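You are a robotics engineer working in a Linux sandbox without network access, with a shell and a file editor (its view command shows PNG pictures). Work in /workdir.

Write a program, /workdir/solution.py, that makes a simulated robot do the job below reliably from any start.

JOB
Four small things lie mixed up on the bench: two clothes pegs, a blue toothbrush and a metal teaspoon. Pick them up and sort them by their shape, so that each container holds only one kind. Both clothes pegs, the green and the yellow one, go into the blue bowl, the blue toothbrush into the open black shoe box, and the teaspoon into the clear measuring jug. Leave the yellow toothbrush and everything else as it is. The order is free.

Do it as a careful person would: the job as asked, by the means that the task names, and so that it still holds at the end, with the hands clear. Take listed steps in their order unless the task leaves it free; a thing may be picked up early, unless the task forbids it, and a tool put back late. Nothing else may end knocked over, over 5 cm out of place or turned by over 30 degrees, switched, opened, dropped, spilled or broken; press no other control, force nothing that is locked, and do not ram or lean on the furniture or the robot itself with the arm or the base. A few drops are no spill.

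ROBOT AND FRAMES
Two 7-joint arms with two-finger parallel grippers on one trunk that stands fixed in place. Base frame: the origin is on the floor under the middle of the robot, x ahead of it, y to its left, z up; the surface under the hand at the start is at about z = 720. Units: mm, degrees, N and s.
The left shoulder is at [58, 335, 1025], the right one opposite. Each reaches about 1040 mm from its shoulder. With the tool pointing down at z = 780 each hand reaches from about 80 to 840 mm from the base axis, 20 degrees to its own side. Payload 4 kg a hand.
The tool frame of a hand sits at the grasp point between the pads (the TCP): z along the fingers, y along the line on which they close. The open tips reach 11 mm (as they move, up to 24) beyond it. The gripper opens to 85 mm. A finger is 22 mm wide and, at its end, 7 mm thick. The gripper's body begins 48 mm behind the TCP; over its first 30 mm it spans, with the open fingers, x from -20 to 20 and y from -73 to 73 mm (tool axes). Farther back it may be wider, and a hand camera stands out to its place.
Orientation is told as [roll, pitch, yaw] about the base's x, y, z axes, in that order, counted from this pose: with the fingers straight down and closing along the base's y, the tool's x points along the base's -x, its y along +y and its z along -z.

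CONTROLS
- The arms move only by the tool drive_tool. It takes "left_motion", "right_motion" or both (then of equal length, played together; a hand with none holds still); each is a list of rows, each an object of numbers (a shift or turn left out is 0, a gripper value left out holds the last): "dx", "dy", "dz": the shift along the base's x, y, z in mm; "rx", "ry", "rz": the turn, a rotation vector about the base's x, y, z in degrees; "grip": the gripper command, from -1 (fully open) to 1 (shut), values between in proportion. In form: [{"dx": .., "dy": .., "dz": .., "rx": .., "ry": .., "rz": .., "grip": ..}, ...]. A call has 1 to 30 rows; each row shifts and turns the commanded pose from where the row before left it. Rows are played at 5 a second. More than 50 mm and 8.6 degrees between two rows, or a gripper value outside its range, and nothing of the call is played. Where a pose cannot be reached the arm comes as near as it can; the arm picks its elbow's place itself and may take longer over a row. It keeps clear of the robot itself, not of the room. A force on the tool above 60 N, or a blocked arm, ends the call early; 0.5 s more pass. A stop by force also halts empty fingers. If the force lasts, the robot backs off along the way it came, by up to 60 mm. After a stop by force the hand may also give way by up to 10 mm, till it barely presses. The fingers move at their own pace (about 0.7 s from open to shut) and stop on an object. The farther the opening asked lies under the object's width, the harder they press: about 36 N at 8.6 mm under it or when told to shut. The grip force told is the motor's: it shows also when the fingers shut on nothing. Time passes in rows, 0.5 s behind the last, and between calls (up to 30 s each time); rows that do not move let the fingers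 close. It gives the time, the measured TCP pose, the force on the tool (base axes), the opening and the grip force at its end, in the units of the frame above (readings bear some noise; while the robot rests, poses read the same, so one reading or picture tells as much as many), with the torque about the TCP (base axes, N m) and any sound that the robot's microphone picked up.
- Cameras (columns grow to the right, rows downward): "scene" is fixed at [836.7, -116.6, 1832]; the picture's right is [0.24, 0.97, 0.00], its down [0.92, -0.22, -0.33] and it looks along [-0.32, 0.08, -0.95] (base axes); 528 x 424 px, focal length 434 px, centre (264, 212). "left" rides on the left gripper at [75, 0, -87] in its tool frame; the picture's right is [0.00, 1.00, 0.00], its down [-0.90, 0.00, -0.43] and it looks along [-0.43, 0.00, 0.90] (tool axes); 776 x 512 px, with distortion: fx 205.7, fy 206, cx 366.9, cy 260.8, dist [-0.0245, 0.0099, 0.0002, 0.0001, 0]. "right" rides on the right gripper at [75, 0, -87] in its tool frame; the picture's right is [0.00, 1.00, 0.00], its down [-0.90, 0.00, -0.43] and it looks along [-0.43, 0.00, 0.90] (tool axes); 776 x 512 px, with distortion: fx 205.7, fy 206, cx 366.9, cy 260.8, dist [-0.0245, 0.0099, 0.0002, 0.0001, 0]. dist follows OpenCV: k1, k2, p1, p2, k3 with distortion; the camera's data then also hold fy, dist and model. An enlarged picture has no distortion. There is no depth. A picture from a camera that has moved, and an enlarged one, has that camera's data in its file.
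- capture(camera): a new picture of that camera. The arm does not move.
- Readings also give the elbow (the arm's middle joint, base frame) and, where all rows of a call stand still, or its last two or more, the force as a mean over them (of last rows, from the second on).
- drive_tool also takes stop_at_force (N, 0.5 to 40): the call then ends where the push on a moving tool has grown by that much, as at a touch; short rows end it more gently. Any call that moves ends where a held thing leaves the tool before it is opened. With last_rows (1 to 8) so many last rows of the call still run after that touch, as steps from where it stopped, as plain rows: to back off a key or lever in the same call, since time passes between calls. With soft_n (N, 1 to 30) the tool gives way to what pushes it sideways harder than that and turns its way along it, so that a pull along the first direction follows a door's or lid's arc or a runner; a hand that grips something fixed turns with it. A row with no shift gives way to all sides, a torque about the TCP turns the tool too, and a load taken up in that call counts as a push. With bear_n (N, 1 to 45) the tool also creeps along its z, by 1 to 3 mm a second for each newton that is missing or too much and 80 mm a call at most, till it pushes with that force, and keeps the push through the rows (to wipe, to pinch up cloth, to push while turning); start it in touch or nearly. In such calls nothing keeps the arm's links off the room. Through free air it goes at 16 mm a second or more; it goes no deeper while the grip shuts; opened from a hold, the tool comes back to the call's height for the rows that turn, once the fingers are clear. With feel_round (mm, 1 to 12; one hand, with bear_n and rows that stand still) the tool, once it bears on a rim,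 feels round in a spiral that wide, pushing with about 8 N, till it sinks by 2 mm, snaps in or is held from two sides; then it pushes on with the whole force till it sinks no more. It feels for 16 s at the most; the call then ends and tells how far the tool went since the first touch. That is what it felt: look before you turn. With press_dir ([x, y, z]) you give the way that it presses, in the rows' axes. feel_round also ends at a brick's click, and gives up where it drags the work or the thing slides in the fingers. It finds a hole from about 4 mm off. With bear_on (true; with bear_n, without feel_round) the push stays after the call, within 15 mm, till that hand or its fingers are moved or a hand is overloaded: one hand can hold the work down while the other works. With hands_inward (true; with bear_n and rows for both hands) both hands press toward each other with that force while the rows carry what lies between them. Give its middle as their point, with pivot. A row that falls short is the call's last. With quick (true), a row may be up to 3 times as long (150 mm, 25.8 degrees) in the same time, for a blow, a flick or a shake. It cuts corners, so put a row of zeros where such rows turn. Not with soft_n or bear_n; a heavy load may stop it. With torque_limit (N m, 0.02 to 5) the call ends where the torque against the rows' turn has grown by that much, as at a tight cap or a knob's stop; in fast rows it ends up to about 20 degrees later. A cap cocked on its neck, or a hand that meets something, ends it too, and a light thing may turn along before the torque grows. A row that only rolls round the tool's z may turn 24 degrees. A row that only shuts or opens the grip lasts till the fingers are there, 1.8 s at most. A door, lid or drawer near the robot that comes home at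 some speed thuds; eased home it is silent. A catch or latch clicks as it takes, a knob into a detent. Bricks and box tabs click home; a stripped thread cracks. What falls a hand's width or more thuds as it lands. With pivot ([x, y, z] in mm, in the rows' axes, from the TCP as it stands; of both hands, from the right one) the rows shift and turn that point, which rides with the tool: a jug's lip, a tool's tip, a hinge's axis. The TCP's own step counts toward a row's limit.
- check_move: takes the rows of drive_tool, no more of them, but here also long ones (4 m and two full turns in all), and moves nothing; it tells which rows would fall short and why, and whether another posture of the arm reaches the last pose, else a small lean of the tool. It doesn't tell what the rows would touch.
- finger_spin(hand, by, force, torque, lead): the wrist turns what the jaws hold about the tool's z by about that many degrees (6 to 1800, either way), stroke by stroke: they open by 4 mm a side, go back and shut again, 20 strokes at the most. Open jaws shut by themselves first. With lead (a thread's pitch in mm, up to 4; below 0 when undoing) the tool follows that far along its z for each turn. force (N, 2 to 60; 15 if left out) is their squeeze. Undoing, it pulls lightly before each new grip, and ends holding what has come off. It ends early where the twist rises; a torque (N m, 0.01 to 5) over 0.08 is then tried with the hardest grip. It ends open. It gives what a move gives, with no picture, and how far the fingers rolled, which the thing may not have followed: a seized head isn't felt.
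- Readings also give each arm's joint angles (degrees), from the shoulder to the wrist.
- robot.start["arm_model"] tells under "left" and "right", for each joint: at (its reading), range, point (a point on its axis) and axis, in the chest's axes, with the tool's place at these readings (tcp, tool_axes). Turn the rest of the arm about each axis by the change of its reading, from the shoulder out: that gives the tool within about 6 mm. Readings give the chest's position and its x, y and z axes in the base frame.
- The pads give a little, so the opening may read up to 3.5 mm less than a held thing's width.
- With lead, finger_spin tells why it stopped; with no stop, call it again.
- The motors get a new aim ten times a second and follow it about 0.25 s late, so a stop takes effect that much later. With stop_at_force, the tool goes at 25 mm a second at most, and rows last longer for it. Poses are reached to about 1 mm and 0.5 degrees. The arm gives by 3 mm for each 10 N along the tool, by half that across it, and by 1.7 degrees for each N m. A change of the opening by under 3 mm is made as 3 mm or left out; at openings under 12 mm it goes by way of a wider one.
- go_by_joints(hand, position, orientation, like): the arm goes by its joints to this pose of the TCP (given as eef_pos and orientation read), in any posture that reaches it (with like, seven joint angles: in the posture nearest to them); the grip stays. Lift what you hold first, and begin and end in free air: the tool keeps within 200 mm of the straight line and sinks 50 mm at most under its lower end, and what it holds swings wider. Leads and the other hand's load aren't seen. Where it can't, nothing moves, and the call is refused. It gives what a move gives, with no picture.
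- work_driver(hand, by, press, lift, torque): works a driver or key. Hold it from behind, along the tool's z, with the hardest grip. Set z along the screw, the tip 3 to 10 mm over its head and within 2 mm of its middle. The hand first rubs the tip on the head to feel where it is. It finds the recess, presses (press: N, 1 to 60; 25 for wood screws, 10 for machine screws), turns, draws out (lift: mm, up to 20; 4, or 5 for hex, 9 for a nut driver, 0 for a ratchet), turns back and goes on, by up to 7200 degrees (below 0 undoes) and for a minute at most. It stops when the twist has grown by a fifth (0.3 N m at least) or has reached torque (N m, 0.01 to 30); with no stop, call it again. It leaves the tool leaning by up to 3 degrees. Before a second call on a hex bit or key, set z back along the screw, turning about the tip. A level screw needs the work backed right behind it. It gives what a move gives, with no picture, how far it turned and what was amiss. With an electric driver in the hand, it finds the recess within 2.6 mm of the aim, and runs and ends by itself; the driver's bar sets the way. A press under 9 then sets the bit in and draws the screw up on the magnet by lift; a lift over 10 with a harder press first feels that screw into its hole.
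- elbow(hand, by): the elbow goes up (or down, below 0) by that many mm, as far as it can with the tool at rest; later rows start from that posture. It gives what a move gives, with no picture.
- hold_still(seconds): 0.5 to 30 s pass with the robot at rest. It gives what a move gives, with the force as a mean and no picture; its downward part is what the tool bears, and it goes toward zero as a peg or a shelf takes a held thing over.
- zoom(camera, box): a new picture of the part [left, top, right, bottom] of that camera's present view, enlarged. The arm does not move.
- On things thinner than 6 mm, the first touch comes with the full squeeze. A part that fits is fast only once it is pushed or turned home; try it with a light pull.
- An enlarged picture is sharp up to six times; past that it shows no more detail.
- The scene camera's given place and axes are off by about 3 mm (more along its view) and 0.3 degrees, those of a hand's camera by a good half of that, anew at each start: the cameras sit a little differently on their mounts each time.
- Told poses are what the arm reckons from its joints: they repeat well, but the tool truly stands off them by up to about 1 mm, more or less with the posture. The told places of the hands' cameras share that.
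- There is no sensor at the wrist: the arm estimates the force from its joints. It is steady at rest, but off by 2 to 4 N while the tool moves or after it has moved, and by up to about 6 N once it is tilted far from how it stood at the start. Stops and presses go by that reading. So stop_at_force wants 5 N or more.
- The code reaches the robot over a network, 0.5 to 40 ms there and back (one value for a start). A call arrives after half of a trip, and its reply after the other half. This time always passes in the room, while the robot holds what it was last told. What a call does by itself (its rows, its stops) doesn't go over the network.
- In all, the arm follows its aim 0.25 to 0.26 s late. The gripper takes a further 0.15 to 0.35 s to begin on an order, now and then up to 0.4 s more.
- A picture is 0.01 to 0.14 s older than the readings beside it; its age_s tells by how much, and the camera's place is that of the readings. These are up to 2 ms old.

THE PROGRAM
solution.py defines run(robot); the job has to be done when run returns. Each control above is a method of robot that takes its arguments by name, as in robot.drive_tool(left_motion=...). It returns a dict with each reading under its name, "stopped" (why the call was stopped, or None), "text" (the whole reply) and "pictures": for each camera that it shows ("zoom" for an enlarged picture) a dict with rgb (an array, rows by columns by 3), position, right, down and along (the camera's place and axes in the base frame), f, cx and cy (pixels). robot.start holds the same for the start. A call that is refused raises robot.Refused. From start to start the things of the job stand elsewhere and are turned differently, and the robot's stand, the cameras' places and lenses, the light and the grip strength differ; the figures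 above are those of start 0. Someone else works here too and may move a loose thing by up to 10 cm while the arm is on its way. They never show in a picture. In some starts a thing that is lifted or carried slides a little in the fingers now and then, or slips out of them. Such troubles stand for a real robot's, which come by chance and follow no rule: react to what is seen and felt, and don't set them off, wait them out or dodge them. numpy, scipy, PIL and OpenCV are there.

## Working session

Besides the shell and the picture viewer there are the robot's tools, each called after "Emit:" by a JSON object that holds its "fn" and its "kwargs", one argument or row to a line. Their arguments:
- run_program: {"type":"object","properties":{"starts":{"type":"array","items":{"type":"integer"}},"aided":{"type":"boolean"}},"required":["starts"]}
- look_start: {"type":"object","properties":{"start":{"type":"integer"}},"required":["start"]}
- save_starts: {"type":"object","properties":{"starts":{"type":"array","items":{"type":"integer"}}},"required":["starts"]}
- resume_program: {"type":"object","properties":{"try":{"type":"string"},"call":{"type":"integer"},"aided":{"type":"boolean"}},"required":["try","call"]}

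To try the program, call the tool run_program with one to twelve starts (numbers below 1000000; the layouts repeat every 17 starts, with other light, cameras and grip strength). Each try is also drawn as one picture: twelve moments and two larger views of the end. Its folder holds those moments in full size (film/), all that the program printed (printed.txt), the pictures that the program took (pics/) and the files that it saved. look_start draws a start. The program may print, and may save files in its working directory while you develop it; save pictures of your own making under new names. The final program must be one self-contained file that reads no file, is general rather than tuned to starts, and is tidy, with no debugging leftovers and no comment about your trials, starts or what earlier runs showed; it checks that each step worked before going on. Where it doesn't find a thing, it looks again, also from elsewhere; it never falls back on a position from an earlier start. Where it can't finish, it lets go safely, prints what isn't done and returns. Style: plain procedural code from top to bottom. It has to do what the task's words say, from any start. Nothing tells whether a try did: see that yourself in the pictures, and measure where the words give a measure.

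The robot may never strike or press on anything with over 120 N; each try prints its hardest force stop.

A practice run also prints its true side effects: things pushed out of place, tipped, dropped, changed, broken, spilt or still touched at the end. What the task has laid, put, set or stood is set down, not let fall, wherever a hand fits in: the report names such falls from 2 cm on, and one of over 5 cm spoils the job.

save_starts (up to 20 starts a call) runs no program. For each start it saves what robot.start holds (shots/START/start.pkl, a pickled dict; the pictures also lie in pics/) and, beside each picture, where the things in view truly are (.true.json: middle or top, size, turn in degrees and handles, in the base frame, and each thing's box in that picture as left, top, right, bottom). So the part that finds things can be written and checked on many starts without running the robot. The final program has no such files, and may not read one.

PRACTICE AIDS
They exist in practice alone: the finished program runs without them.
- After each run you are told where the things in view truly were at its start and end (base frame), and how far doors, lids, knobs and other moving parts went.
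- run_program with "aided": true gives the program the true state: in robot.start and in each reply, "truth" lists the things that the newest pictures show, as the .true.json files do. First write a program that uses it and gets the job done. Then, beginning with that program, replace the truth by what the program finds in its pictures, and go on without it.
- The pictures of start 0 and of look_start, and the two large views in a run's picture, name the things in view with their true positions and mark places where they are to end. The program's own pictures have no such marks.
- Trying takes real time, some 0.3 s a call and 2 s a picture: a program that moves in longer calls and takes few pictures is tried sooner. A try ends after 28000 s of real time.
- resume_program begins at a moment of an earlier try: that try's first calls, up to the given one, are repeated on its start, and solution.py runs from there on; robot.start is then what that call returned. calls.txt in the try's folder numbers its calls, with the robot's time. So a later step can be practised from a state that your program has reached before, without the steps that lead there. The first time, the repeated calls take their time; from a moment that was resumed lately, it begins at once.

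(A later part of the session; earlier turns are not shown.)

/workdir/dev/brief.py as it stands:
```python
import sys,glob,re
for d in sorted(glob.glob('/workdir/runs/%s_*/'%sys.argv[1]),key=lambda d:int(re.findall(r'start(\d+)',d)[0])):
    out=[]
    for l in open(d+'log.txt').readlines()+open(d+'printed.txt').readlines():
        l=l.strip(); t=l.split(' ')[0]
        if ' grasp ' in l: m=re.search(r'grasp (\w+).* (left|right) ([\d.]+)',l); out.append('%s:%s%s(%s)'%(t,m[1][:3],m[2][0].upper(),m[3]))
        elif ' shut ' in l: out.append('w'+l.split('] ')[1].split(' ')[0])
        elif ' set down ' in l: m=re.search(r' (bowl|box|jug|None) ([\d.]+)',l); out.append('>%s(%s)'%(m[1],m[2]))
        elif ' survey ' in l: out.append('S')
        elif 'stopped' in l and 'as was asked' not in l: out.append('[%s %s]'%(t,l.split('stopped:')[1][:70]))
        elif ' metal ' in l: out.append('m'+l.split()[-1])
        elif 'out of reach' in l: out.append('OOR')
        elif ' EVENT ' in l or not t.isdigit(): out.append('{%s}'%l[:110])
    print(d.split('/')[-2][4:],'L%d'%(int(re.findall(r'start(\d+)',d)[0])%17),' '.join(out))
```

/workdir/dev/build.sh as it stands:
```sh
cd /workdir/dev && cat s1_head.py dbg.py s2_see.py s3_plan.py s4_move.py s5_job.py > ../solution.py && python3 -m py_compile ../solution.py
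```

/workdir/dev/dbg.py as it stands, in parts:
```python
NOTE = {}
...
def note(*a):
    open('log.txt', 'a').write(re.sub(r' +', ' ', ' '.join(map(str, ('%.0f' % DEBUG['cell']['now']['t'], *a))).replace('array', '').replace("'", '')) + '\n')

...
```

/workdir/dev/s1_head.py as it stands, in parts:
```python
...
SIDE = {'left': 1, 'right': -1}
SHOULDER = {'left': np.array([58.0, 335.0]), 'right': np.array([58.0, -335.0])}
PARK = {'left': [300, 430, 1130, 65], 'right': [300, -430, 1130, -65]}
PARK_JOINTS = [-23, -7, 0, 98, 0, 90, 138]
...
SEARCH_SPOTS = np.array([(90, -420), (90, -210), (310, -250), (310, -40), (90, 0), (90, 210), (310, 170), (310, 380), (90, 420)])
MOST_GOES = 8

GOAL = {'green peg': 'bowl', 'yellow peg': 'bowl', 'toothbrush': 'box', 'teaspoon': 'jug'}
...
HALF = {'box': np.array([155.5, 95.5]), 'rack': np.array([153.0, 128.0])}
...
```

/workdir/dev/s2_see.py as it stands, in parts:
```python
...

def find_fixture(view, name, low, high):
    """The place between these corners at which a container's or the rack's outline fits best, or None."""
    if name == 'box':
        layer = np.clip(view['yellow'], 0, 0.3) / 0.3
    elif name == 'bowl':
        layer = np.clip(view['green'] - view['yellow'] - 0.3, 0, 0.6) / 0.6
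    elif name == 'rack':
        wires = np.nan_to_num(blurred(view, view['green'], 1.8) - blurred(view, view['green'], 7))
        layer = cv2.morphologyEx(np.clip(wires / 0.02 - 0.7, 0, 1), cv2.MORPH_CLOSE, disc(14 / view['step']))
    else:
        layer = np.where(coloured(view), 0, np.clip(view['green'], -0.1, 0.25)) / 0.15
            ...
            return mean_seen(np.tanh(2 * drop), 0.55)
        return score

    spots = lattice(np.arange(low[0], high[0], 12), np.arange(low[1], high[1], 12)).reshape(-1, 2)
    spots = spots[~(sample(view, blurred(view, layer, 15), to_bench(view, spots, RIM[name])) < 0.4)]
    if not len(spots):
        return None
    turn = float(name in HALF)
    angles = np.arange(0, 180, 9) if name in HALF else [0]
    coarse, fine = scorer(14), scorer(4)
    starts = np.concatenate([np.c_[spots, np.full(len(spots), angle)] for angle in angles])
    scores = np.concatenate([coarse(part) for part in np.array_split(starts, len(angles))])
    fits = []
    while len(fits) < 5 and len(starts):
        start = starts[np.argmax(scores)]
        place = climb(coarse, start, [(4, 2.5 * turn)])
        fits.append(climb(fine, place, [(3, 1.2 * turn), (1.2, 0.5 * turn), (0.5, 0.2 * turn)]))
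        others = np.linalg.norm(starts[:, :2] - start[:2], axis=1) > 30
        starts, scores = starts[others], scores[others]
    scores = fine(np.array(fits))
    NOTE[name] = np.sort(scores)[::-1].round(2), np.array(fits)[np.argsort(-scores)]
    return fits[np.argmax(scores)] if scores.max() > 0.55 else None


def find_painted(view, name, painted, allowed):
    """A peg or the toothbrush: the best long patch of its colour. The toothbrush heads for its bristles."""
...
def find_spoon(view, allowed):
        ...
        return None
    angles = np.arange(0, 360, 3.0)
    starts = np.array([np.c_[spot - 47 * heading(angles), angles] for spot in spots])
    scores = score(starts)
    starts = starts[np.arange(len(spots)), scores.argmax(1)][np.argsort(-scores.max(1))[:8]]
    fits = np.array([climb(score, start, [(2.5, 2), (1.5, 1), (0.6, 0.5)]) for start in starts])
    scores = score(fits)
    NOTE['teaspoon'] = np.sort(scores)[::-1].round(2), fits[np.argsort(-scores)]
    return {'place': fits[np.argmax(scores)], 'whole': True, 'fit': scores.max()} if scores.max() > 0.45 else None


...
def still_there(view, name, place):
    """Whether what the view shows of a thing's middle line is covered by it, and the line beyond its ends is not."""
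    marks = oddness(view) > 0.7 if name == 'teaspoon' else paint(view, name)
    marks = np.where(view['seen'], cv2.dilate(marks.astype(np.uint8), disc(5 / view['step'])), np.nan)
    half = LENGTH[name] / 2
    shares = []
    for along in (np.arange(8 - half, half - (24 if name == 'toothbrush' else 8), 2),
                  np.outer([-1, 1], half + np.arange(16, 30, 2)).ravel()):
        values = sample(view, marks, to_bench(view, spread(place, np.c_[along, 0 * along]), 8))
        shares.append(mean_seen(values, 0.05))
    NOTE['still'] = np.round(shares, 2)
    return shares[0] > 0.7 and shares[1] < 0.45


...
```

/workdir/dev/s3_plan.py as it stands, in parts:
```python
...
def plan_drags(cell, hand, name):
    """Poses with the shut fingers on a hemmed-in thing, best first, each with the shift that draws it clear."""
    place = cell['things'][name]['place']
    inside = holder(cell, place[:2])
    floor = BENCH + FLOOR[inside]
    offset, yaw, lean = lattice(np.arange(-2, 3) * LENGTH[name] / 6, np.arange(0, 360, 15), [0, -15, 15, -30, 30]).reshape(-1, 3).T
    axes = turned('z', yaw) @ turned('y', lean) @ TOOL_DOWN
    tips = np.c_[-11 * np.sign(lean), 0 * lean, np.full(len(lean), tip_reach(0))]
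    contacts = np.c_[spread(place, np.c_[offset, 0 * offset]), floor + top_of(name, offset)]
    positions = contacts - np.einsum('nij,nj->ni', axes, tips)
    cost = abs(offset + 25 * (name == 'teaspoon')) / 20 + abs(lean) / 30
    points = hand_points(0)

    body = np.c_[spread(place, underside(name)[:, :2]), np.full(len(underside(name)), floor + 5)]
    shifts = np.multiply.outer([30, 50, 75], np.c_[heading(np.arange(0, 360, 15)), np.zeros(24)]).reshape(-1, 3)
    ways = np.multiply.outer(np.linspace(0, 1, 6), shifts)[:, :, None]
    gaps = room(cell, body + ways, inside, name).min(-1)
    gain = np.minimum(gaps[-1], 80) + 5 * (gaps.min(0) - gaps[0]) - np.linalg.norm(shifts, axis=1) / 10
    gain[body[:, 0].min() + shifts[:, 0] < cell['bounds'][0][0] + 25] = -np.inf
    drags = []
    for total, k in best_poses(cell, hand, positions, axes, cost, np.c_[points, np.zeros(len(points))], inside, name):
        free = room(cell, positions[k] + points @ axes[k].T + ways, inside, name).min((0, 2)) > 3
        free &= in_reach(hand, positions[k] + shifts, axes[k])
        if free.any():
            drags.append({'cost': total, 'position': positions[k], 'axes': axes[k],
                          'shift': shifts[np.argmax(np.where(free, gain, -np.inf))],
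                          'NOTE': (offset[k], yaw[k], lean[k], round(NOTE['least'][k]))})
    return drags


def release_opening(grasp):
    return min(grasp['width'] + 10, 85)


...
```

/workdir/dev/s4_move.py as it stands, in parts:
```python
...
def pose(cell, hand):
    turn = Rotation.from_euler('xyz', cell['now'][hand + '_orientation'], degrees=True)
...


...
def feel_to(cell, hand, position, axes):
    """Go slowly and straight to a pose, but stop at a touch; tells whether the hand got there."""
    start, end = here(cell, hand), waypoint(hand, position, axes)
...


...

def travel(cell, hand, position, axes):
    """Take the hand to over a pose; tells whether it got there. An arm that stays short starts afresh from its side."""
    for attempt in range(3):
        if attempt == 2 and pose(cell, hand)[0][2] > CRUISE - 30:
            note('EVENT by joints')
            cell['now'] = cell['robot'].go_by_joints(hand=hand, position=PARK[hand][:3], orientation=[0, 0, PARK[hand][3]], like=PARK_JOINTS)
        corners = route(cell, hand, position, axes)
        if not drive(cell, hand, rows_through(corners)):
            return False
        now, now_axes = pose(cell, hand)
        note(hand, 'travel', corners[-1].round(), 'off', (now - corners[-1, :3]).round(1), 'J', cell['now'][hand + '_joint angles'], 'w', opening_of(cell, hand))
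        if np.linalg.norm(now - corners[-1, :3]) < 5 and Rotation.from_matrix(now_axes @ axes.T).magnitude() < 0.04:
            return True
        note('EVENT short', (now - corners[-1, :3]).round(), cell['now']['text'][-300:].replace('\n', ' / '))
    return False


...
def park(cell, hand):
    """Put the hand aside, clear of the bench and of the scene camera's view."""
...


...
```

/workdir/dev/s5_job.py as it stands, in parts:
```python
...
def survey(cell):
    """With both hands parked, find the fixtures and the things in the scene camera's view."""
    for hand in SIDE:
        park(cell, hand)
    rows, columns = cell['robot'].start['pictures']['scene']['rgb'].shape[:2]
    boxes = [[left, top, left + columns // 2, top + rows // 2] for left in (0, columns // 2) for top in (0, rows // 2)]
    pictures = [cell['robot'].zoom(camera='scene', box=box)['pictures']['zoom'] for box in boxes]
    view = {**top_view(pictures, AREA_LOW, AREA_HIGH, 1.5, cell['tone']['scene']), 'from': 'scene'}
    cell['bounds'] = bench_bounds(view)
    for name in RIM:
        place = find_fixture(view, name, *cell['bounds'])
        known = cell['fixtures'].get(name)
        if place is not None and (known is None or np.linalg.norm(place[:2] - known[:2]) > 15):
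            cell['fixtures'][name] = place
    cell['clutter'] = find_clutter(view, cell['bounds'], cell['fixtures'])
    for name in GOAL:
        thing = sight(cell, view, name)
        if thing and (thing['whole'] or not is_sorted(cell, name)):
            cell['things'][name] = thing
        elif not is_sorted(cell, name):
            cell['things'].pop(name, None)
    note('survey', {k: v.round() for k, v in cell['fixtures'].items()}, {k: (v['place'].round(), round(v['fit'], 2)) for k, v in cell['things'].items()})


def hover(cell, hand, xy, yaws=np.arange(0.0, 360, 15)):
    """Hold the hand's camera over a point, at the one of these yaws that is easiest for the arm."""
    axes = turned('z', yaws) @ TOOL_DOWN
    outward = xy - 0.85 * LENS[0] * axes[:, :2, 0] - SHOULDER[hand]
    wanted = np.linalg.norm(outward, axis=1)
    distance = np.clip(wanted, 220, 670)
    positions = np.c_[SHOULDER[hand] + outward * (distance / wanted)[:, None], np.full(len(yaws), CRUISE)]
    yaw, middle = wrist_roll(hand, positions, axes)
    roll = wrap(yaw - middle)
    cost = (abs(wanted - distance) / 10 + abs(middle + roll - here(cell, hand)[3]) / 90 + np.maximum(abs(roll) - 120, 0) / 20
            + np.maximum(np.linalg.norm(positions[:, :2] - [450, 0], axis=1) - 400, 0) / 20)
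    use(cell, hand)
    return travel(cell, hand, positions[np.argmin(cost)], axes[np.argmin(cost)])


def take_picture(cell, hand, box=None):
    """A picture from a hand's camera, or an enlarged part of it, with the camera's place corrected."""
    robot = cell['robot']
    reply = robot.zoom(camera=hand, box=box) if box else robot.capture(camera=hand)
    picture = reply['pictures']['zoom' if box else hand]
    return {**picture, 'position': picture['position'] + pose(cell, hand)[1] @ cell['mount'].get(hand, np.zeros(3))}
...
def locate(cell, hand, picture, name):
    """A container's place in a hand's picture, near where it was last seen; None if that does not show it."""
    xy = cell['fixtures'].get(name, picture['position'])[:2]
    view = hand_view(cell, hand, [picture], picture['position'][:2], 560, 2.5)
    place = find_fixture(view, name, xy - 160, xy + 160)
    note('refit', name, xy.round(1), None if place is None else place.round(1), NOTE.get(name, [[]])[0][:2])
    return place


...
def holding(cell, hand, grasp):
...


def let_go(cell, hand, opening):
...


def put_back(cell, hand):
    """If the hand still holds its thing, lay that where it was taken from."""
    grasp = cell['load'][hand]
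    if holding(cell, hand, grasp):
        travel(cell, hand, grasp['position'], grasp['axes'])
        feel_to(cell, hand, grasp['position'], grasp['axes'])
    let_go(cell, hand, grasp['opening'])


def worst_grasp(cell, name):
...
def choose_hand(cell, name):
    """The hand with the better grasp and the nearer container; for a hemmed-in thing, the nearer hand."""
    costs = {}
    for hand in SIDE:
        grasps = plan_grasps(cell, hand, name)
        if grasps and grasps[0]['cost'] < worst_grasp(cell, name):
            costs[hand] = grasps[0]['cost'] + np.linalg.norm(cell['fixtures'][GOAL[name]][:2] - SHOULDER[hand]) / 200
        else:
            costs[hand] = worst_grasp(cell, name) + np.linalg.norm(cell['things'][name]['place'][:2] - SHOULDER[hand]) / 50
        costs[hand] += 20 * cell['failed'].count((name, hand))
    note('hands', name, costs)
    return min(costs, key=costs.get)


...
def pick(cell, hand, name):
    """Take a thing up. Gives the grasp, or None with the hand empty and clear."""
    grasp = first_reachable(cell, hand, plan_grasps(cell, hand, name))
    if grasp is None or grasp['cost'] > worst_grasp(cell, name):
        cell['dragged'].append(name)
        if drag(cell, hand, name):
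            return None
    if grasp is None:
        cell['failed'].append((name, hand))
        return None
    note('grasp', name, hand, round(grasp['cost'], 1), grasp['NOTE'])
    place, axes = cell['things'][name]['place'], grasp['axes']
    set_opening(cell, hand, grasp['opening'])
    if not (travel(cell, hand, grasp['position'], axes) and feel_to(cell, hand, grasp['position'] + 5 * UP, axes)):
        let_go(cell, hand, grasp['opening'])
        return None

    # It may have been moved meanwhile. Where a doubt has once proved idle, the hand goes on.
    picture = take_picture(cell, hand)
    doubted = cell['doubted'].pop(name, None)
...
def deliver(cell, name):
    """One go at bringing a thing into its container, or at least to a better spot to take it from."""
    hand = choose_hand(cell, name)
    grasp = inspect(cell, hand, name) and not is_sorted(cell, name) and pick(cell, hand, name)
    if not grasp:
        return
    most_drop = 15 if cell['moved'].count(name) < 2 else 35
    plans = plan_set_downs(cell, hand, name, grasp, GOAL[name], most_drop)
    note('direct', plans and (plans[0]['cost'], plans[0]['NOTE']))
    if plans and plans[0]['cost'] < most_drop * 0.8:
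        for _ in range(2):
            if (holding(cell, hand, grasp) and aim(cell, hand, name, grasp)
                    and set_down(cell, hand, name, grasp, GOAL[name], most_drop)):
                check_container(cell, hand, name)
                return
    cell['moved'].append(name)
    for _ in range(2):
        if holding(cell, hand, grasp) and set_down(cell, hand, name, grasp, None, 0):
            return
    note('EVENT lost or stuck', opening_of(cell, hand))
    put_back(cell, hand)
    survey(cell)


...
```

```bash
cd /workdir && python3 dev/brief.py 015
```

```text
start60 L9 S 22:greL(0.0) w13.6 >bowl(2.0) 64:yelL(0.0) w13.6 >bowl(7.0) 132:tooR(0.0) w12.4 >box(1.0) 177:teaR(5.1) w7.7 >None(0.1) 210:teaR(0.6) w8.0 >jug(7.4) m1199.0 S
start61 L10 S 24:greL(0.0) {44 EVENT doubt [0. 0.]} 52:greL(3.9) w13.6 >bowl(1.8) 95:yelL(0.0) w13.6 >bowl(6.5) S 170:tooR(0.0) w12.5 [193  stopped in row 13 (right hand): the held thing left the tool; the com] {193 EVENT lost or stuck 0.0} S {211 EVENT drag toothbrush 5.2 (59.666666666666664, 165.0, 30.0, 12) [-30. 0. 0.]} {242 EVENT drag toothbrush 7.6 (59.666666666666664, 165.0, 30.0, 8) [-30. 0. 0.]} {270 EVENT drag toothbrush 9.4 (59.666666666666664, 165.0, 30.0, 6) [-30. 0. 0.]} 298:tooR(9.9) w7.7 >box(0.3) S 359:teaR(0.0) w8.0 [379  stopped in row 3 (right hand): the held thing left the tool; the comm] {379 EVENT lost or stuck 0.0} S OOR OOR OOR OOR OOR OOR OOR OOR OOR OOR OOR OOR OOR OOR OOR OOR 409:teaL(0.0) w8.3 [429  stopped in row 4 (left hand): the held thing left the tool; the comma] {429 EVENT lost or stuck 0.0} S 446:teaL(0.0) w8.0 OOR OOR OOR OOR OOR OOR OOR OOR OOR OOR OOR OOR OOR OOR OOR OOR >None(1.0) 492:teaL(0.0) w8.0 OOR OOR OOR OOR OOR OOR OOR OOR OOR OOR OOR OOR OOR OOR OOR OOR >None(1.0) 535:teaL(0.0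) w8.0 OOR OOR OOR OOR OOR OOR OOR OOR OOR OOR OOR OOR OOR OOR OOR OOR >None(1.0) 576:teaL(0.0) w8.0 [594  stopped in row 10 (left hand): the held thing left the tool; the comm] {594 EVENT lost or stuck 0.0} S S {Not done: the teaspoon is not in the jug.}
start62 L11 S 24:greL(0.0) {39 EVENT doubt [0. 0.]} 46:greL(0.0) w13.6 >bowl(0.4) 85:yelL(0.0) {98 EVENT doubt [0.61 0. ]} 103:yelL(0.0) w13.6 >bowl(6.2) 164:tooR(0.0) w12.4 >box(0.0) 209:teaR(0.5) w8.1 >jug(9.8) m1316.0 S
start63 L12 S 23:greL(0.0) w13.6 >bowl(1.3) 64:yelL(0.8) w13.6 >bowl(4.6) 126:tooR(0.0) w12.0 >box(0.0) 172:teaR(0.0) {186 EVENT doubt [0. 0.]} 194:teaR(0.0) w8.0 >jug(7.4) m678.0 S
start64 L13 S 23:greL(0.0) w13.6 >bowl(1.2) 70:yelL(1.8) w13.6 >bowl(4.3) 130:tooR(1.1) w13.2 >box(0.6) 183:teaR(1.4) w8.0 >jug(6.4) m1231.0 S
start65 L14 S 23:greL(0.0) {39 EVENT doubt [0. 0.]} 47:greL(0.0) w13.7 >bowl(0.4) 84:yelL(1.5) w13.7 >bowl(3.7) 139:tooR(0.0) w11.8 >box(0.0) 186:teaR(0.0) w8.5 >jug(8.0) m1189.0 S
start66 L15 S 24:greL(1.5) w13.7 >bowl(1.2) 71:yelL(0.0) w13.7 >bowl(6.0) 136:tooR(0.0) w12.0 >box(0.0) 189:teaR(0.0) w8.1 >jug(7.5) m1205.0 S
start67 L16 S 22:greL(0.0) w13.6 >bowl(0.4) 64:yelL(0.0) w13.6 >bowl(6.1) 127:tooR(0.5) w11.2 >None(1.3) 180:tooR(0.0) {191 EVENT doubt [0. 0.]} 198:tooR(0.3) w12.9 >box(0.5) 241:teaR(0.0) w8.4 >jug(6.3) m1136.0 S
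start89 L4 S 26:greL(0.0) w13.5 >bowl(0.4) 73:yelL(0.8) w13.5 >bowl(4.2) 132:tooR(0.0) w12.0 >box(0.0) {186 EVENT drag teaspoon 0.6 (-23.333333333333332, 90.0, 15.0, 18) [13. 48. 0.]} 220:teaR(10.9) {234 EVENT doubt [0. 0.]} 244:teaR(6.1) w7.2 >None(0.6) 280:teaR(1.2) w8.4 >jug(6.3) m1015.0 S
```

```bash
cd /workdir && awk '$1>=186 && $1<=450' runs/015_start61/log.txt | grep -v -E "refit|still|hands" | awk '!/out of reach/ || c++%16==0' | sed -E 's/ off \[[^]]*\]//; s/\{bowl.*rack[^}]*\}//; s/the commanded pose.*(\[.*\] \[)/\1/; s/stopped in row//' | cut -c1-250 | grep -v "as much as was asked"; echo; grep -E "direct|set down|refit box|around|grasp" runs/015_start67/log.txt | awk '$1>=127 && $1<=170' | cut -c1-200
```

```text
188 touch [-0.7 0.8 -2. ] 1.8
190 shut [-0.7 0.6 -0.2] 12.5 [0.7, -1.1, 0.6]
190 direct (0.029999999999999243, (0.0, 0.0, 180.0, 0.0, 0.0, 25))
193 right stopped:  13 (right hand): the held thing left the tool; [535.0, -119.7, 929.2] [0.9, 0.7, -1.5]
193 EVENT lost or stuck 0.0
198 right travel [ 300. -430. 1130. -65. 0. 0.] J [-6.5, -8.5, 13.5, 98.8, 1.9, 89.2, 134.8] w 40.0
198 survey  {teaspoon: (([348., 5., 16.]), 0.79), green peg: (([492., 313., 14.]), 0.99), yellow peg: (([492., 332., 79.]), 0.59), toothbrush: (([ 537., -165., 58.]), 0.47)}
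209 right travel [ 569. -220. 930. -60. 0. 0.] J [13.4, 34.5, 2.0, 80.2, -0.9, 65.7, 108.7] w 40.0
209 around [ 537. -165.] {toothbrush: (([ 509.2, -213.8, -121.8]), 0.89)}
211 right travel [ 541. -269. 930. -60. 0. 0.] J [7.7, 29.7, 1.4, 89.0, -1.2, 61.4, 114.2] w 40.0
211 around [ 509. -214.] {toothbrush: (([ 508.7, -215.2, -121.9]), 0.9)}
211 EVENT drag toothbrush 5.2 (59.666666666666664, 165.0, 30.0, 12) [-30. 0. 0.]
224 right travel [ 475. -265. 930. -195. -8. -29.] J [69.8, 16.0, 59.3, 129.8, 3.0, 15.3, -32.8] w 0.0
233 touch [-0.4 0.6 5.3] [1.6, -0.9, -0.4]
235 dragged [-27.5 0.7 -9.4] [4.9, -3.3, 9.6]
242 right travel [ 417. -199. 930. -195. 0. 0.] J [58.8, 22.4, 51.4, 110.1, -20.1, 56.8, -13.1] w 0.0
242 around [ 479. -215.] {toothbrush: (([ 512.6, -216.7, -121.8]), 0.98)}
242 EVENT drag toothbrush 7.6 (59.666666666666664, 165.0, 30.0, 8) [-30. 0. 0.]
252 right travel [ 479. -267. 930. -195. -8. -29.] J [71.2, 17.6, 62.8, 129.3, -7.8, 15.5, -21.2] w 0.0
261 touch [-0. 0.1 5.2] [1.8, -1.9, 1.2]
263 dragged [-31.5 1. -9.6] [-1.3, -2.4, 8.1]
270 right travel [ 421. -200. 930. -195. 0. 0.] J [60.4, 24.1, 55.5, 109.5, -23.0, 58.2, -10.2] w 0.0
270 around [ 483. -217.] {toothbrush: (([ 513.3, -218.6, -120.3]), 1.0), teaspoon: (([515.4, -82.8, 184. ]), 0.46)}
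270 EVENT drag toothbrush 9.4 (59.666666666666664, 165.0, 30.0, 6) [-30. 0. 0.]
281 right travel [ 481. -269. 930. -195. -8. -29.] J [73.1, 19.5, 66.8, 129.1, -17.4, 16.3, -11.2] w 0.0
290 touch [ 0.6 -1.5 2.3] [1.3, -2.0, 1.6]
292 dragged [-26.4 -0. 1.4] [6.2, -1.8, 12.0]
298 right travel [ 422. -202. 930. -195. 0. 0.] J [62.7, 25.4, 59.8, 109.8, -25.6, 59.0, -6.8] w 0.0
298 around [ 483. -219.] {toothbrush: (([ 486.9, -217.6, -121.3]), 1.0)}
298 grasp toothbrush right 9.9 (0, 28.0, 15, -15.0, 8.0, 22.0, 0.0, 5.8, 7)
306 right travel [ 470. -234. 930. -135. 10. -21.] J [38.9, 11.9, 35.6, 125.4, -33.3, 25.9, 67.8] w 28.0
316 touch [ 0.6 -0.2 -0.7] 0.5
317 shut [ 0.6 -0.2 -0.4] 7.7 [0.1, -2.5, 0.1]
317 direct (0.49552048146908334, (0.0, 0.0, 180.0, 0.0, 0.0, 15))
321 right travel [ 575. -86. 960. -135. 0. 0.] J [46.1, 43.4, 43.7, 67.2, -28.9, 79.6, 39.1] w 7.7
321 set down toothbrush box 0.3 (0.0, 0.0, 180.0, 0.0, 0.0, 15)
324 right travel [ 596. -39. 960. -180. -0. -22.] J [67.5, 42.6, 60.2, 83.8, -35.2, 53.2, -5.1] w 7.7
334 lowered [-0.5 0.1 1.2] 7.7 [1.2, -1.1, -0.2]
338 right travel [ 556. -39. 930. -180. 0. 0.] J [54.9, 48.3, 52.7, 69.0, -37.1, 79.1, -5.7] w 23.7
338 around [620. -39.] {toothbrush: (([ 618. , -37.2, -179.3]), 0.99)}
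344 right travel [ 452. -83. 930. -180. 0. 0.] J [67.6, 36.0, 57.4, 94.6, -32.3, 67.7, -2.5] w 23.7
344 around [515. -83.] {}
349 right travel [ 300. -430. 1130. -65. 0. 0.] J [66.7, -26.5, 55.7, 99.2, 21.5, 95.9, 103.3] w 23.7
349 survey  {green peg: (([492., 313., 14.]), 0.99), yellow peg: (([492., 332., 79.]), 0.59), toothbrush: (([ 618., -30., -179.]), 0.96), teaspoon: (([348., 5., 16.]), 0.79)}
359 right travel [380. -50. 930. -60. 0. 0.] J [75.2, 28.3, 49.6, 101.5, -24.0, 61.6, 102.9] w 23.7
359 around [348. 5.] {teaspoon: (([344.6, -2.1, 16. ]), 0.78)}
359 grasp teaspoon right 0.0 (0, 35.0, -26, 0.0, 0.0, -40.0, 180.0, 6.3, 131)
366 right travel [ 305. -14. 930. -164. 11. -38.] J [138.4, 41.1, 90.8, 135.9, -55.7, 17.6, 6.2] w 34.7
375 touch [-0.9 -0.4 -0.4] 0.9
376 shut [ 0.3 -0.5 0.5] 8.0 [1.3, -1.3, 3.4]
376 direct (6.577977285442014, (-22.0, 0.0, 90.0, 64.0, 0.0, 6))
379 right stopped:  3 (right hand): the held thing left the tool; [304.3, -15.0, 852.2] [0.9, -0.5, 0.2]
379 EVENT lost or stuck 0.0
386 right travel [ 300. -430. 1130. -65. 0. 0.] J [141.2, 8.0, 171.6, 98.4, -1.5, 89.6, 145.2] w 34.7
386 survey  {green peg: (([492., 313., 14.]), 0.99), yellow peg: (([492., 332., 79.]), 0.59), toothbrush: (([ 618., -30., -179.]), 0.97), teaspoon: (([339., 3., 16.]), 0.76)}
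396 right travel [371. -52. 930. -60. 0. 0.] J [175.1, -38.8, 109.2, 103.7, 40.1, 67.7, 41.1] w 34.7
396 around [339. 3.] {teaspoon: (([334.7, -5.9, 16. ]), 0.8)}
396 right out of reach (0, 35.0, -26, 0.0, 0.0, -40.0, 180.0, 6.3, 141) right hand would fall short: row 4, 5, 6, 7, 8, 9 (row 4: joint 1 at its end (1 is at the shoulder); short by 4.0 mm and 4.0 degrees; another posture of the arm reaches the last 
406 right travel [ 300. -430. 1130. -65. 0. 0.] J [87.4, -41.0, 50.9, 99.0, 32.1, 106.9, 81.2] w 34.7
409 left travel [367. 49. 930. 60. 0. 0.] J [45.0, 21.7, 3.5, 102.4, -1.6, 55.9, 79.0] w 27.2
409 around [335. -6.] {teaspoon: (([335.7, -7.4, 16. ]), 0.77)}
409 grasp teaspoon left 0.0 (0, 35.0, -26, 0.0, 0.0, -40.0, 180.0, 6.3, 140)
417 left travel [296. -19. 930. 196. 11. -38.] J [112.3, 31.3, 41.0, 111.4, 27.4, 48.4, -110.5] w 35.2
427 touch [-0.6 -0.5 -1.6] 0.9
428 shut [-0.9 -0.8 -0.7] 8.3 [2.7, -1.9, 1.6]
428 direct (9.730748007746977, (-22.0, 0.0, 120.0, 70.0, 15.0, 11))
429 left stopped:  4 (left hand): the held thing left the tool; [294.8, -19.7, 862.2] [2.2, 0.9, 0.0]
429 EVENT lost or stuck 0.0
437 left travel [ 300. 430. 1130. 65. 0. 0.] J [74.1, -31.5, 55.0, 99.1, 25.4, 99.1, 96.2] w 34.7
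437 survey  {green peg: (([492., 313., 14.]), 0.99), yellow peg: (([492., 332., 79.]), 0.59), toothbrush: (([ 618., -30., -179.]), 0.95), teaspoon: (([329., -1., 15.]), 0.77)}
446 left travel [361. 54. 930. 60. 0. 0.] J [82.5, 29.2, 58.1, 104.7, -27.5, 62.3, 105.5] w 34.7
446 around [329. -1.] {teaspoon: (([326.1, -11.3, 15. ]), 0.74)}
446 grasp teaspoon left 0.0 (0, 35.0, -26, 0.0, 0.0, -40.0, 180.0, 6.3, 150)

127 around [341. -88.] {toothbrush: (([339.1, -82.9, -89.3]), 0.86), teaspoon: (([404.8, -15.8, 61. ]), 0.71)}
127 around [341. -88.] {toothbrush: (([340.2, -85.5, -89.4]), 0.86), teaspoon: (([406.1, -18.5, 61. ]), 0.72)}
127 grasp toothbrush right 0.5 (0, 40.0, 15, 0.0, 0.0, 0.0, 0.0, 9.7, 17)
148 direct (0.0, (0.0, 0.0, 180.0, 0.0, 0.0, 26))
152 refit box [671.5 -43.3] [611.3 -99.6 89.3] [0.62 0.59]
154 refit box [611.3 -99.6] [670.8 -39.6 -0.8] [0.76 0.57]
156 refit box [670.8 -39.6] [611.5 -98.9 89.3] [0.62 0.59]
158 refit box [611.5 -98.9] [669.7 -39.6 -0.5] [0.75 0.56]
160 refit box [669.7 -39.6] [611.9 -99.1 89.3] [0.61 0.6 ]
163 refit box [611.9 -99.1] [670.1 -39.8 -0.3] [0.83 0.57]
163 set down toothbrush None 1.3 (403.0, -150.0, 270.0, 0.0, 0.0, 19)
```

```bash
cd /workdir && grep "out of reach" runs/015_start61/log.txt | sed -n '17p;25p;33p;49p' | cut -c1-330; awk '$1>=463 && $1<=480' runs/015_start61/log.txt | grep travel | cut -c1-150; echo; grep -h "travel" runs/015_*/log.txt | awk -F'J \\[' '{split($2,a,","); j1=a[1]+0; j3=a[3]+0; if (j3>60||j3<-60) c++; n++} END {print c, n}'; grep -h "still" runs/011_*/log.txt runs/015_*/log.txt | cut -d' ' -f3- | sort | uniq -c
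```

```text
470 left out of reach (-22.0, 0.0, 120.0, 70.0, 15.0, 11) left hand would fall short: row 7, 8, 9, 10, 11, 12 (row 7: the arm would meet the other arm; short by 12.0 mm and 12.0 degrees; another posture of the arm reaches the last pose)
472 left out of reach (-22.0, 0.0, 120.0, 70.0, 15.0, 11) left hand would fall short: row 7, 8, 9, 10, 11, 12 (row 7: the arm would meet the other arm; short by 21.0 mm and 21.0 degrees; another posture of the arm reaches the last pose)
513 left out of reach (-22.0, 0.0, 120.0, 70.0, 15.0, 11) left hand would fall short: row 6, 7, 8, 9, 10, 11, 12 (row 6: the arm would meet the other arm; short by 7.0 mm and 7.0 degrees; another posture of the arm reaches the last pose)
555 left out of reach (-22.0, 0.0, 120.0, 70.0, 15.0, 11) left hand would fall short: row 6, 7, 8, 9, 10, 11, 12 (row 6: the arm would meet the other arm; short by 10.0 mm and 10.0 degrees; another posture of the arm reaches the last pose)
470 left travel [ 327. -279. 975. 120. 0. 0.] off [-0.7 -0.6 -0.9] J [61.2, 58.4, -24.1, 27.4, 20.3, 96.2, -11.9] w 8.0
472 left travel [ 322. -281. 975. 120. 0. 0.] off [1.1 0.3 0.8] J [61.6, 58.2, -23.9, 27.5, 20.5, 96.2, -12.4] w 8.0
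476 left travel [383. -89. 975. 120. -35. -20.] off [ 0.6 0.3 -0.7] J [22.0, 18.0, -32.0, 118.7, 23.7, 6.8, -12.0] w 8.0

24 308
      9 [0. 0.] False
      1 [0. 1.] False
      1 [0.37 0. ] False
      1 [0.4 0. ] False
      1 [0.56 0. ] False
      1 [0.61 0. ] False
      1 [0.78 0. ] True
      1 [0.83 0. ] True
      1 [0.85 0. ] True
      1 [0.91 0. ] True
      1 [0.92 0. ] True
      1 [0.96 0. ] True
      2 [0.98 0. ] True
      2 [0.99 0. ] True
      1 [1. 0.43] True
     74 [1. 0.] True
      2 [1. 1.] False
```

```bash
cd /workdir/dev && python3 - <<'E'
s=open('s2_see.py').read()
s=s.replace('''def find_fixture(view, name, low, high):
    """The place between these corners at which a container's or the rack's outline fits best, or None."""
''','''def find_fixture(view, name, low, high, known=None):
    """The place between these corners at which a fixture's outline fits best, or None. One near the known place is preferred."""
''')
s=s.replace('''    angles = np.arange(0, 180, 9) if name in HALF else [0]
''','''    angles = [0] if name not in HALF else np.arange(0, 180, 9) if known is None else known[2] + np.arange(-36, 37, 9)
''')
s=s.replace('''    scores = fine(np.array(fits))
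    NOTE[name] = np.sort(scores)[::-1].round(2), np.array(fits)[np.argsort(-scores)]
    return fits[np.argmax(scores)] if scores.max() > 0.55 else None
''','''    scores = fine(np.array(fits))
    if known is not None:
        scores += 0.05 - np.minimum(np.linalg.norm((fits - known)[:, :2], axis=1) / 500, 0.1)
    NOTE[name] = np.sort(scores)[::-1].round(2), np.array(fits)[np.argsort(-scores)]
    return fits[np.argmax(scores)] if scores.max() > 0.55 else None
''')
s=s.replace("'whole': True, 'fit': scores.max()}","'whole': scores.max() > 0.54, 'fit': scores.max()}")
s=s.replace("return shares[0] > 0.7 and shares[1] < 0.45","return shares[0] > 0.25 and shares[1] < 0.45")
open('s2_see.py','w').write(s)

s=open('s3_plan.py').read()
s=s.replace("    tips = np.c_[-11 * np.sign(lean),","    # A leaning tip sets its lower edge down just behind the thing's crest.\n    tips = np.c_[-15 * np.sign(lean),")
open('s3_plan.py','w').write(s)

s=open('s4_move.py').read()
s=s.replace('''            note('EVENT by joints')
            cell['now'] = cell['robot'].go_by_joints(hand=hand, position=PARK[hand][:3], orientation=[0, 0, PARK[hand][3]], like=PARK_JOINTS)
''','''            unwind(cell, hand)
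''')
s=s.replace('''def travel(cell''','''def unwind(cell, hand):
    """Go by the joints to the parking pose, with the elbow up and every joint far from its ends."""
    note('EVENT unwind', cell['now'][hand + '_joint angles'])
    cell['now'] = cell['robot'].go_by_joints(hand=hand, position=PARK[hand][:3], orientation=[0, 0, PARK[hand][3]], like=PARK_JOINTS)


def arm_twist(cell, hand):
    return abs(cell['now'][hand + '_joint angles'][2])


def travel(cell''')
s=s.replace('''        travel(cell, hand, position, axes)


def use''','''        travel(cell, hand, position, axes)
        if arm_twist(cell, hand) > 60:
            unwind(cell, hand)


def use''')
open('s4_move.py','w').write(s)

s=open('s5_job.py').read()
s=s.replace('''            + np.maximum(np.linalg.norm(positions[:, :2] - [450, 0], axis=1) - 400, 0) / 20)
    use(cell, hand)
    return travel(cell, hand, positions[np.argmin(cost)], axes[np.argmin(cost)])
''','''            + np.maximum(np.linalg.norm(positions[:, :2] - [450, 0], axis=1) - 400, 0) / 20)
    if hand in cell['load']:
        cost += np.maximum(cell['bounds'][0][0] + 120 - positions[:, 0], 0) / 30
    use(cell, hand)
    travel(cell, hand, positions[np.argmin(cost)], axes[np.argmin(cost)])
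    if arm_twist(cell, hand) > 25:
        before = cell['now'][hand + '_joint angles']
        cell['now'] = cell['robot'].elbow(hand=hand, by=200)
        note('elbow', before, cell['now'][hand + '_joint angles'], (pose(cell, hand)[0] - positions[np.argmin(cost)]).round(1))
''')
s=s.replace("    place = find_fixture(view, name, xy - 160, xy + 160)\n","    place = find_fixture(view, name, xy - 160, xy + 160, cell['fixtures'].get(name))\n")
s=s.replace('''        place = find_fixture(view, name, *cell['bounds'])
        known = cell['fixtures'].get(name)
''','''        known = cell['fixtures'].get(name)
        place = find_fixture(view, name, *cell['bounds'], known)
''')
s=s.replace('''        feel_to(cell, hand, grasp['position'], grasp['axes'])
    let_go(cell, hand, grasp['opening'])
''','''        feel_to(cell, hand, grasp['position'], grasp['axes'])
    let_go(cell, hand, release_opening(grasp))
''')
s=s.replace('''            costs[hand] = grasps[0]['cost'] + np.linalg.norm(cell['fixtures'][GOAL[name]][:2] - SHOULDER[hand]) / 200
''','''            span = np.linalg.norm(cell['fixtures'][GOAL[name]][:2] - SHOULDER[hand])
            across = -SIDE[hand] * cell['fixtures'][GOAL[name]][1]
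            costs[hand] = grasps[0]['cost'] + span / 200 + min(max(across - 150, 0) / 20, 6)
''')
s=s.replace("costs[hand] += 20 * cell['failed'].count((name, hand))","costs[hand] += 5 * cell['failed'].count((name, hand))")
s=s.replace('''    if grasp is None:
        cell['failed'].append((name, hand))
        return None
''','''    if grasp is None:
        cell['failed'].append((name, hand))
        park(cell, hand)
        return None
''')
s=s.replace('''    cell['moved'].append(name)
    for _ in range(2):
''','''    if holding(cell, hand, grasp):
        cell['moved'].append(name)
        if cell['moved'].count(name) > 1:
            cell['failed'].append((name, hand))
    for _ in range(2):
''')
open('s5_job.py','w').write(s)
s=open('s1_head.py').read().replace("MOST_GOES = 8","MOST_GOES = 16"); open('s1_head.py','w').write(s)
E
cd .. && sh dev/build.sh && python3 -c "import solution"
```

```text
(no output)
```

Emit:
{"fn": "run_program", "kwargs": {
  "starts": [61,67,55,78,95,112]
}}

```text
start 61: the program ran to its end; ended at 261 s after 131 calls; force stops 0; side effects: none; picture: runs/016_start61/film.png
truly, at the start (base frame, mm): clothes peg middle [565.0, 146.0, 725.0], turned 34.0 degrees; rinsing bowl middle [487.0, 313.0, 762.0], turned 104.0 degrees; clothes peg middle [283.0, 129.0, 725.0], turned -66.0 degrees; spare toothbrush middle [286.0, -177.0, 728.0], turned -99.0 degrees; shoe box middle [620.0, -40.0, 778.0], turned 0.0 degrees; teaspoon middle [345.0, -3.0, 727.0], turned 16.0 degrees; measuring jug middle [402.0, -453.0, 792.0], turned -76.0 degrees; peg arm middle [574.0, 144.0, 725.0], turned to -0.0 degrees (shut 0.0, open 13.0); peg arm middle [280.0, 120.0, 725.0], turned to -0.0 degrees (shut 0.0,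 open 13.0)
truly, at the end (base frame, mm): clothes peg middle [485.0, 310.0, 729.0], turned 165.0 degrees; rinsing bowl middle [487.0, 313.0, 762.0], turned 104.0 degrees; clothes peg middle [490.0, 322.0, 738.0], turned 72.0 degrees; spare toothbrush middle [620.0, -39.0, 732.0], turned 180.0 degrees; shoe box middle [620.0, -40.0, 778.0], turned 0.0 degrees; teaspoon middle [397.0, -461.0, 787.0], turned 90.0 degrees; measuring jug middle [402.0, -453.0, 792.0], turned -76.0 degrees; desk fan vanes middle [660.0, -643.0, 985.0], turned to 0.0 degrees (shut 0.0, open 180.0)
truly, parts that move: peg arm turns from 0 (shut) to 13 (open) degrees: -0 at the start, -0 to -0 on the way, -0 at the end; peg arm turns from 0 (shut) to 13 (open) degrees: -0 at the start, -0 to -0 on the way, -0 at the end; desk fan vanes turns from 0 (shut) to 180 (open) degrees: 0 at the start, 0 to 0 on the way, 0 at the end; peg arm turns from 0 (shut) to 13 (open) degrees: -0 at the start, -0 to -0 on the way, -0 at the end; peg arm turns from 0 (shut) to 13 (open) degrees: -0 at the start, -0 to -0 on the way, -0 at the end; peg arm turns from 0 (shut) to 13 (open) degrees: -0 at the start, -0 to -0 on the way, -0 at the end; peg arm turns from 0 (shut) to 13 (open) degrees: -0 at the start, -0 to -0 on the way, -0 at the end; peg arm turns from 0 (shut) to 13 (open) degrees: -0 at the start, -0 to -0 on the way, -0 at the end

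start 67: the program ran to its end; ended at 220 s after 116 calls; force stops 0; side effects: none; picture: runs/016_start67/film.png
truly, at the start (base frame, mm): clothes peg middle [431.0, 334.0, 725.0], turned 178.0 degrees; rinsing bowl middle [579.0, 186.0, 762.0], turned -99.0 degrees; clothes peg middle [323.0, 106.0, 725.0], turned 116.0 degrees; spare toothbrush middle [340.0, -85.0, 728.0], turned -89.0 degrees; shoe box middle [670.0, -40.0, 778.0], turned 0.0 degrees; teaspoon middle [407.0, -17.0, 727.0], turned 61.0 degrees; measuring jug middle [440.0, -374.0, 792.0], turned -13.0 degrees; peg arm middle [424.0, 341.0, 725.0], turned to -0.0 degrees (shut 0.0, open 13.0); peg arm middle [326.0, 115.0, 725.0], turned to -0.0 degrees (shut 0.0, open 13.0)
truly, at the end (base frame, mm): clothes peg middle [582.0, 185.0, 729.0], turned -135.0 degrees; rinsing bowl middle [579.0, 186.0, 762.0], turned -99.0 degrees; clothes peg middle [579.0, 181.0, 739.0], turned 136.0 degrees; spare toothbrush middle [671.0, -40.0, 732.0], turned -179.0 degrees; shoe box middle [670.0, -40.0, 778.0], turned 0.0 degrees; teaspoon middle [413.0, -383.0, 786.0], turned 43.0 degrees; measuring jug middle [440.0, -374.0, 792.0], turned -13.0 degrees
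truly, parts that move: peg arm turns from 0 (shut) to 13 (open) degrees: -0 at the start, -0 to -0 on the way, -0 at the end; peg arm turns from 0 (shut) to 13 (open) degrees: -0 at the start, -0 to -0 on the way, -0 at the end; peg arm turns from 0 (shut) to 13 (open) degrees: -0 at the start, -0 to -0 on the way, -0 at the end; peg arm turns from 0 (shut) to 13 (open) degrees: -0 at the start, -0 to -0 on the way, -0 at the end; peg arm turns from 0 (shut) to 13 (open) degrees: -0 at the start, -0 to -0 on the way, -0 at the end; peg arm turns from 0 (shut) to 13 (open) degrees: -0 at the start, -0 to -0 on the way, -0 at the end; peg arm turns from 0 (shut) to 13 (open) degrees: -0 at the start, -0 to -0 on the way, -0 at the end; peg arm turns from 0 (shut) to 13 (open) degrees: -0 at the start, -0 to -0 on the way, -0 at the end

start 55: the program ran to its end; ended at 350 s after 168 calls; force stops 0; side effects: none; picture: runs/016_start55/film.png
truly, at the start (base frame, mm): clothes peg middle [383.0, -108.0, 725.0], turned -90.0 degrees; rinsing bowl middle [433.0, 266.0, 762.0], turned 84.0 degrees; clothes peg middle [422.0, -19.0, 725.0], turned 155.0 degrees; spare toothbrush middle [326.0, 69.0, 728.0], turned -89.0 degrees; shoe box middle [670.0, -40.0, 778.0], turned 0.0 degrees; teaspoon middle [608.0, 97.0, 727.0], turned 174.0 degrees; measuring jug middle [419.0, -333.0, 792.0], turned 25.0 degrees; peg arm middle [377.0, -115.0, 725.0], turned to -0.0 degrees (shut 0.0, open 13.0); wire drying stand middle [688.0, -385.0, 784.0], turned -90.0 degrees
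truly, at the end (base frame, mm): clothes peg middle [433.0, 269.0, 729.0], turned -15.0 degrees; rinsing bowl middle [434.0, 266.0, 762.0], turned 84.0 degrees; clothes peg middle [434.0, 276.0, 739.0], turned 75.0 degrees; spare toothbrush middle [670.0, -41.0, 732.0], turned 180.0 degrees; shoe box middle [670.0, -40.0, 778.0], turned 0.0 degrees; teaspoon middle [390.0, -347.0, 780.0], turned 25.0 degrees; measuring jug middle [419.0, -333.0, 792.0], turned 25.0 degrees; peg arm middle [442.0, 281.0, 737.0], turned to -0.0 degrees (shut 0.0, open 13.0)
truly, parts that move: peg arm turns from 0 (shut) to 13 (open) degrees: -0 at the start, -0 to -0 on the way, -0 at the end; peg arm turns from 0 (shut) to 13 (open) degrees: -0 at the start, -0 to -0 on the way, -0 at the end; peg arm turns from 0 (shut) to 13 (open) degrees: -0 at the start, -0 to -0 on the way, -0 at the end; peg arm turns from 0 (shut) to 13 (open) degrees: -0 at the start, -0 to -0 on the way, -0 at the end; peg arm turns from 0 (shut) to 13 (open) degrees: -0 at the start, -0 to -0 on the way, -0 at the end; peg arm turns from 0 (shut) to 13 (open) degrees: -0 at the start, -0 to -0 on the way, -0 at the end; peg arm turns from 0 (shut) to 13 (open) degrees: -0 at the start, -0 to -0 on the way, -0 at the end; peg arm turns from 0 (shut) to 13 (open) degrees: -0 at the start, -0 to -0 on the way, -0 at the end

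start 78: the program ran to its end; ended at 265 s after 132 calls; force stops 0; side effects: none; picture: runs/016_start78/film.png
truly, at the start (base frame, mm): clothes peg middle [565.0, 146.0, 725.0], turned 34.0 degrees; rinsing bowl middle [487.0, 313.0, 762.0], turned 104.0 degrees; clothes peg middle [283.0, 129.0, 725.0], turned -66.0 degrees; spare toothbrush middle [286.0, -177.0, 728.0], turned -99.0 degrees; shoe box middle [620.0, -40.0, 778.0], turned 0.0 degrees; teaspoon middle [345.0, -3.0, 727.0], turned 16.0 degrees; measuring jug middle [402.0, -453.0, 792.0], turned -76.0 degrees; peg arm middle [574.0, 144.0, 725.0], turned to -0.0 degrees (shut 0.0, open 13.0); peg arm middle [280.0, 120.0, 725.0], turned to -0.0 degrees (shut 0.0, open 13.0); wire drying stand middle [638.0, -385.0, 784.0], turned -90.0 degrees
truly, at the end (base frame, mm): clothes peg middle [489.0, 315.0, 729.0], turned -105.0 degrees; rinsing bowl middle [487.0, 313.0, 762.0], turned 104.0 degrees; clothes peg middle [494.0, 313.0, 739.0], turned -17.0 degrees; spare toothbrush middle [622.0, -38.0, 732.0], turned 180.0 degrees; shoe box middle [620.0, -40.0, 778.0], turned 0.0 degrees; teaspoon middle [398.0, -457.0, 785.0], turned 91.0 degrees; measuring jug middle [402.0, -453.0, 792.0], turned -76.0 degrees; desk fan vanes middle [660.0, -643.0, 985.0], turned to 0.0 degrees (shut 0.0, open 180.0)
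truly, parts that move: peg arm turns from 0 (shut) to 13 (open) degrees: -0 at the start, -0 to -0 on the way, -0 at the end; peg arm turns from 0 (shut) to 13 (open) degrees: -0 at the start, -0 to -0 on the way, -0 at the end; desk fan vanes turns from 0 (shut) to 180 (open) degrees: 0 at the start, 0 to 0 on the way, 0 at the end; peg arm turns from 0 (shut) to 13 (open) degrees: -0 at the start, -0 to -0 on the way, -0 at the end; peg arm turns from 0 (shut) to 13 (open) degrees: -0 at the start, -0 to -0 on the way, -0 at the end; peg arm turns from 0 (shut) to 13 (open) degrees: -0 at the start, -0 to -0 on the way, -0 at the end; peg arm turns from 0 (shut) to 13 (open) degrees: -0 at the start, -0 to -0 on the way, -0 at the end; peg arm turns from 0 (shut) to 13 (open) degrees: -0 at the start, -0 to -0 on the way, -0 at the end

start 95: the program ran to its end; ended at 227 s after 118 calls; force stops 0; side effects: none; picture: runs/016_start95/film.png
truly, at the start (base frame, mm): clothes peg middle [565.0, 146.0, 725.0], turned 34.0 degrees; rinsing bowl middle [487.0, 313.0, 762.0], turned 104.0 degrees; clothes peg middle [283.0, 129.0, 725.0], turned -66.0 degrees; spare toothbrush middle [286.0, -177.0, 728.0], turned -99.0 degrees; shoe box middle [620.0, -40.0, 778.0], turned 0.0 degrees; teaspoon middle [345.0, -3.0, 727.0], turned 16.0 degrees; measuring jug middle [402.0, -453.0, 792.0], turned -76.0 degrees; peg arm middle [280.0, 120.0, 725.0], turned to -0.0 degrees (shut 0.0, open 13.0); peg arm middle [574.0, 144.0, 725.0], turned to -0.0 degrees (shut 0.0, open 13.0); wire drying stand middle [638.0, -385.0, 784.0], turned -90.0 degrees
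truly, at the end (base frame, mm): clothes peg middle [485.0, 314.0, 729.0], turned 45.0 degrees; rinsing bowl middle [487.0, 313.0, 762.0], turned 104.0 degrees; clothes peg middle [495.0, 307.0, 738.0], turned -47.0 degrees; spare toothbrush middle [619.0, -38.0, 732.0], turned -180.0 degrees; shoe box middle [620.0, -40.0, 778.0], turned 0.0 degrees; teaspoon middle [397.0, -457.0, 785.0], turned 88.0 degrees; measuring jug middle [402.0, -453.0, 792.0], turned -76.0 degrees; desk fan vanes middle [660.0, -643.0, 985.0], turned to 0.0 degrees (shut 0.0, open 180.0)
truly, parts that move: peg arm turns from 0 (shut) to 13 (open) degrees: -0 at the start, -0 to -0 on the way, -0 at the end; peg arm turns from 0 (shut) to 13 (open) degrees: -0 at the start, -0 to -0 on the way, -0 at the end; desk fan vanes turns from 0 (shut) to 180 (open) degrees: 0 at the start, 0 to 0 on the way, 0 at the end; peg arm turns from 0 (shut) to 13 (open) degrees: -0 at the start, -0 to -0 on the way, -0 at the end; peg arm turns from 0 (shut) to 13 (open) degrees: -0 at the start, -0 to -0 on the way, -0 at the end; peg arm turns from 0 (shut) to 13 (open) degrees: -0 at the start, -0 to -0 on the way, -0 at the end; peg arm turns from 0 (shut) to 13 (open) degrees: -0 at the start, -0 to -0 on the way, -0 at the end; peg arm turns from 0 (shut) to 13 (open) degrees: -0 at the start, -0 to -0 on the way, -0 at the end

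start 112: the program ran to its end; ended at 253 s after 126 calls; force stops 0; side effects: none; picture: runs/016_start112/film.png
truly, at the start (base frame, mm): clothes peg middle [565.0, 146.0, 725.0], turned 34.0 degrees; rinsing bowl middle [487.0, 313.0, 762.0], turned 104.0 degrees; clothes peg middle [283.0, 129.0, 725.0], turned -66.0 degrees; spare toothbrush middle [286.0, -177.0, 728.0], turned -99.0 degrees; shoe box middle [620.0, -40.0, 778.0], turned 0.0 degrees; teaspoon middle [345.0, -3.0, 727.0], turned 16.0 degrees; measuring jug middle [402.0, -453.0, 792.0], turned -76.0 degrees; peg arm middle [574.0, 144.0, 725.0], turned to -0.0 degrees (shut 0.0, open 13.0); wire drying stand middle [638.0, -385.0, 784.0], turned -90.0 degrees; peg arm middle [280.0, 120.0, 725.0], turned to -0.0 degrees (shut 0.0, open 13.0)
truly, at the end (base frame, mm): clothes peg middle [487.0, 308.0, 729.0], turned 165.0 degrees; rinsing bowl middle [487.0, 313.0, 762.0], turned 104.0 degrees; clothes peg middle [485.0, 309.0, 739.0], turned 54.0 degrees; spare toothbrush middle [619.0, -42.0, 732.0], turned -180.0 degrees; shoe box middle [620.0, -40.0, 778.0], turned 0.0 degrees; teaspoon middle [395.0, -442.0, 775.0], turned 85.0 degrees; measuring jug middle [402.0, -453.0, 792.0], turned -76.0 degrees; desk fan vanes middle [660.0, -643.0, 985.0], turned to 0.0 degrees (shut 0.0, open 180.0)
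truly, parts that move: peg arm turns from 0 (shut) to 13 (open) degrees: -0 at the start, -0 to -0 on the way, -0 at the end; peg arm turns from 0 (shut) to 13 (open) degrees: -0 at the start, -0 to -0 on the way, -0 at the end; desk fan vanes turns from 0 (shut) to 180 (open) degrees: 0 at the start, 0 to 0 on the way, 0 at the end; peg arm turns from 0 (shut) to 13 (open) degrees: -0 at the start, -0 to -0 on the way, -0 at the end; peg arm turns from 0 (shut) to 13 (open) degrees: -0 at the start, -0 to -0 on the way, -0 at the end; peg arm turns from 0 (shut) to 13 (open) degrees: -0 at the start, -0 to -0 on the way, -0 at the end; peg arm turns from 0 (shut) to 13 (open) degrees: -0 at the start, -0 to -0 on the way, -0 at the end; peg arm turns from 0 (shut) to 13 (open) degrees: -0 at the start, -0 to -0 on the way, -0 at the end
```

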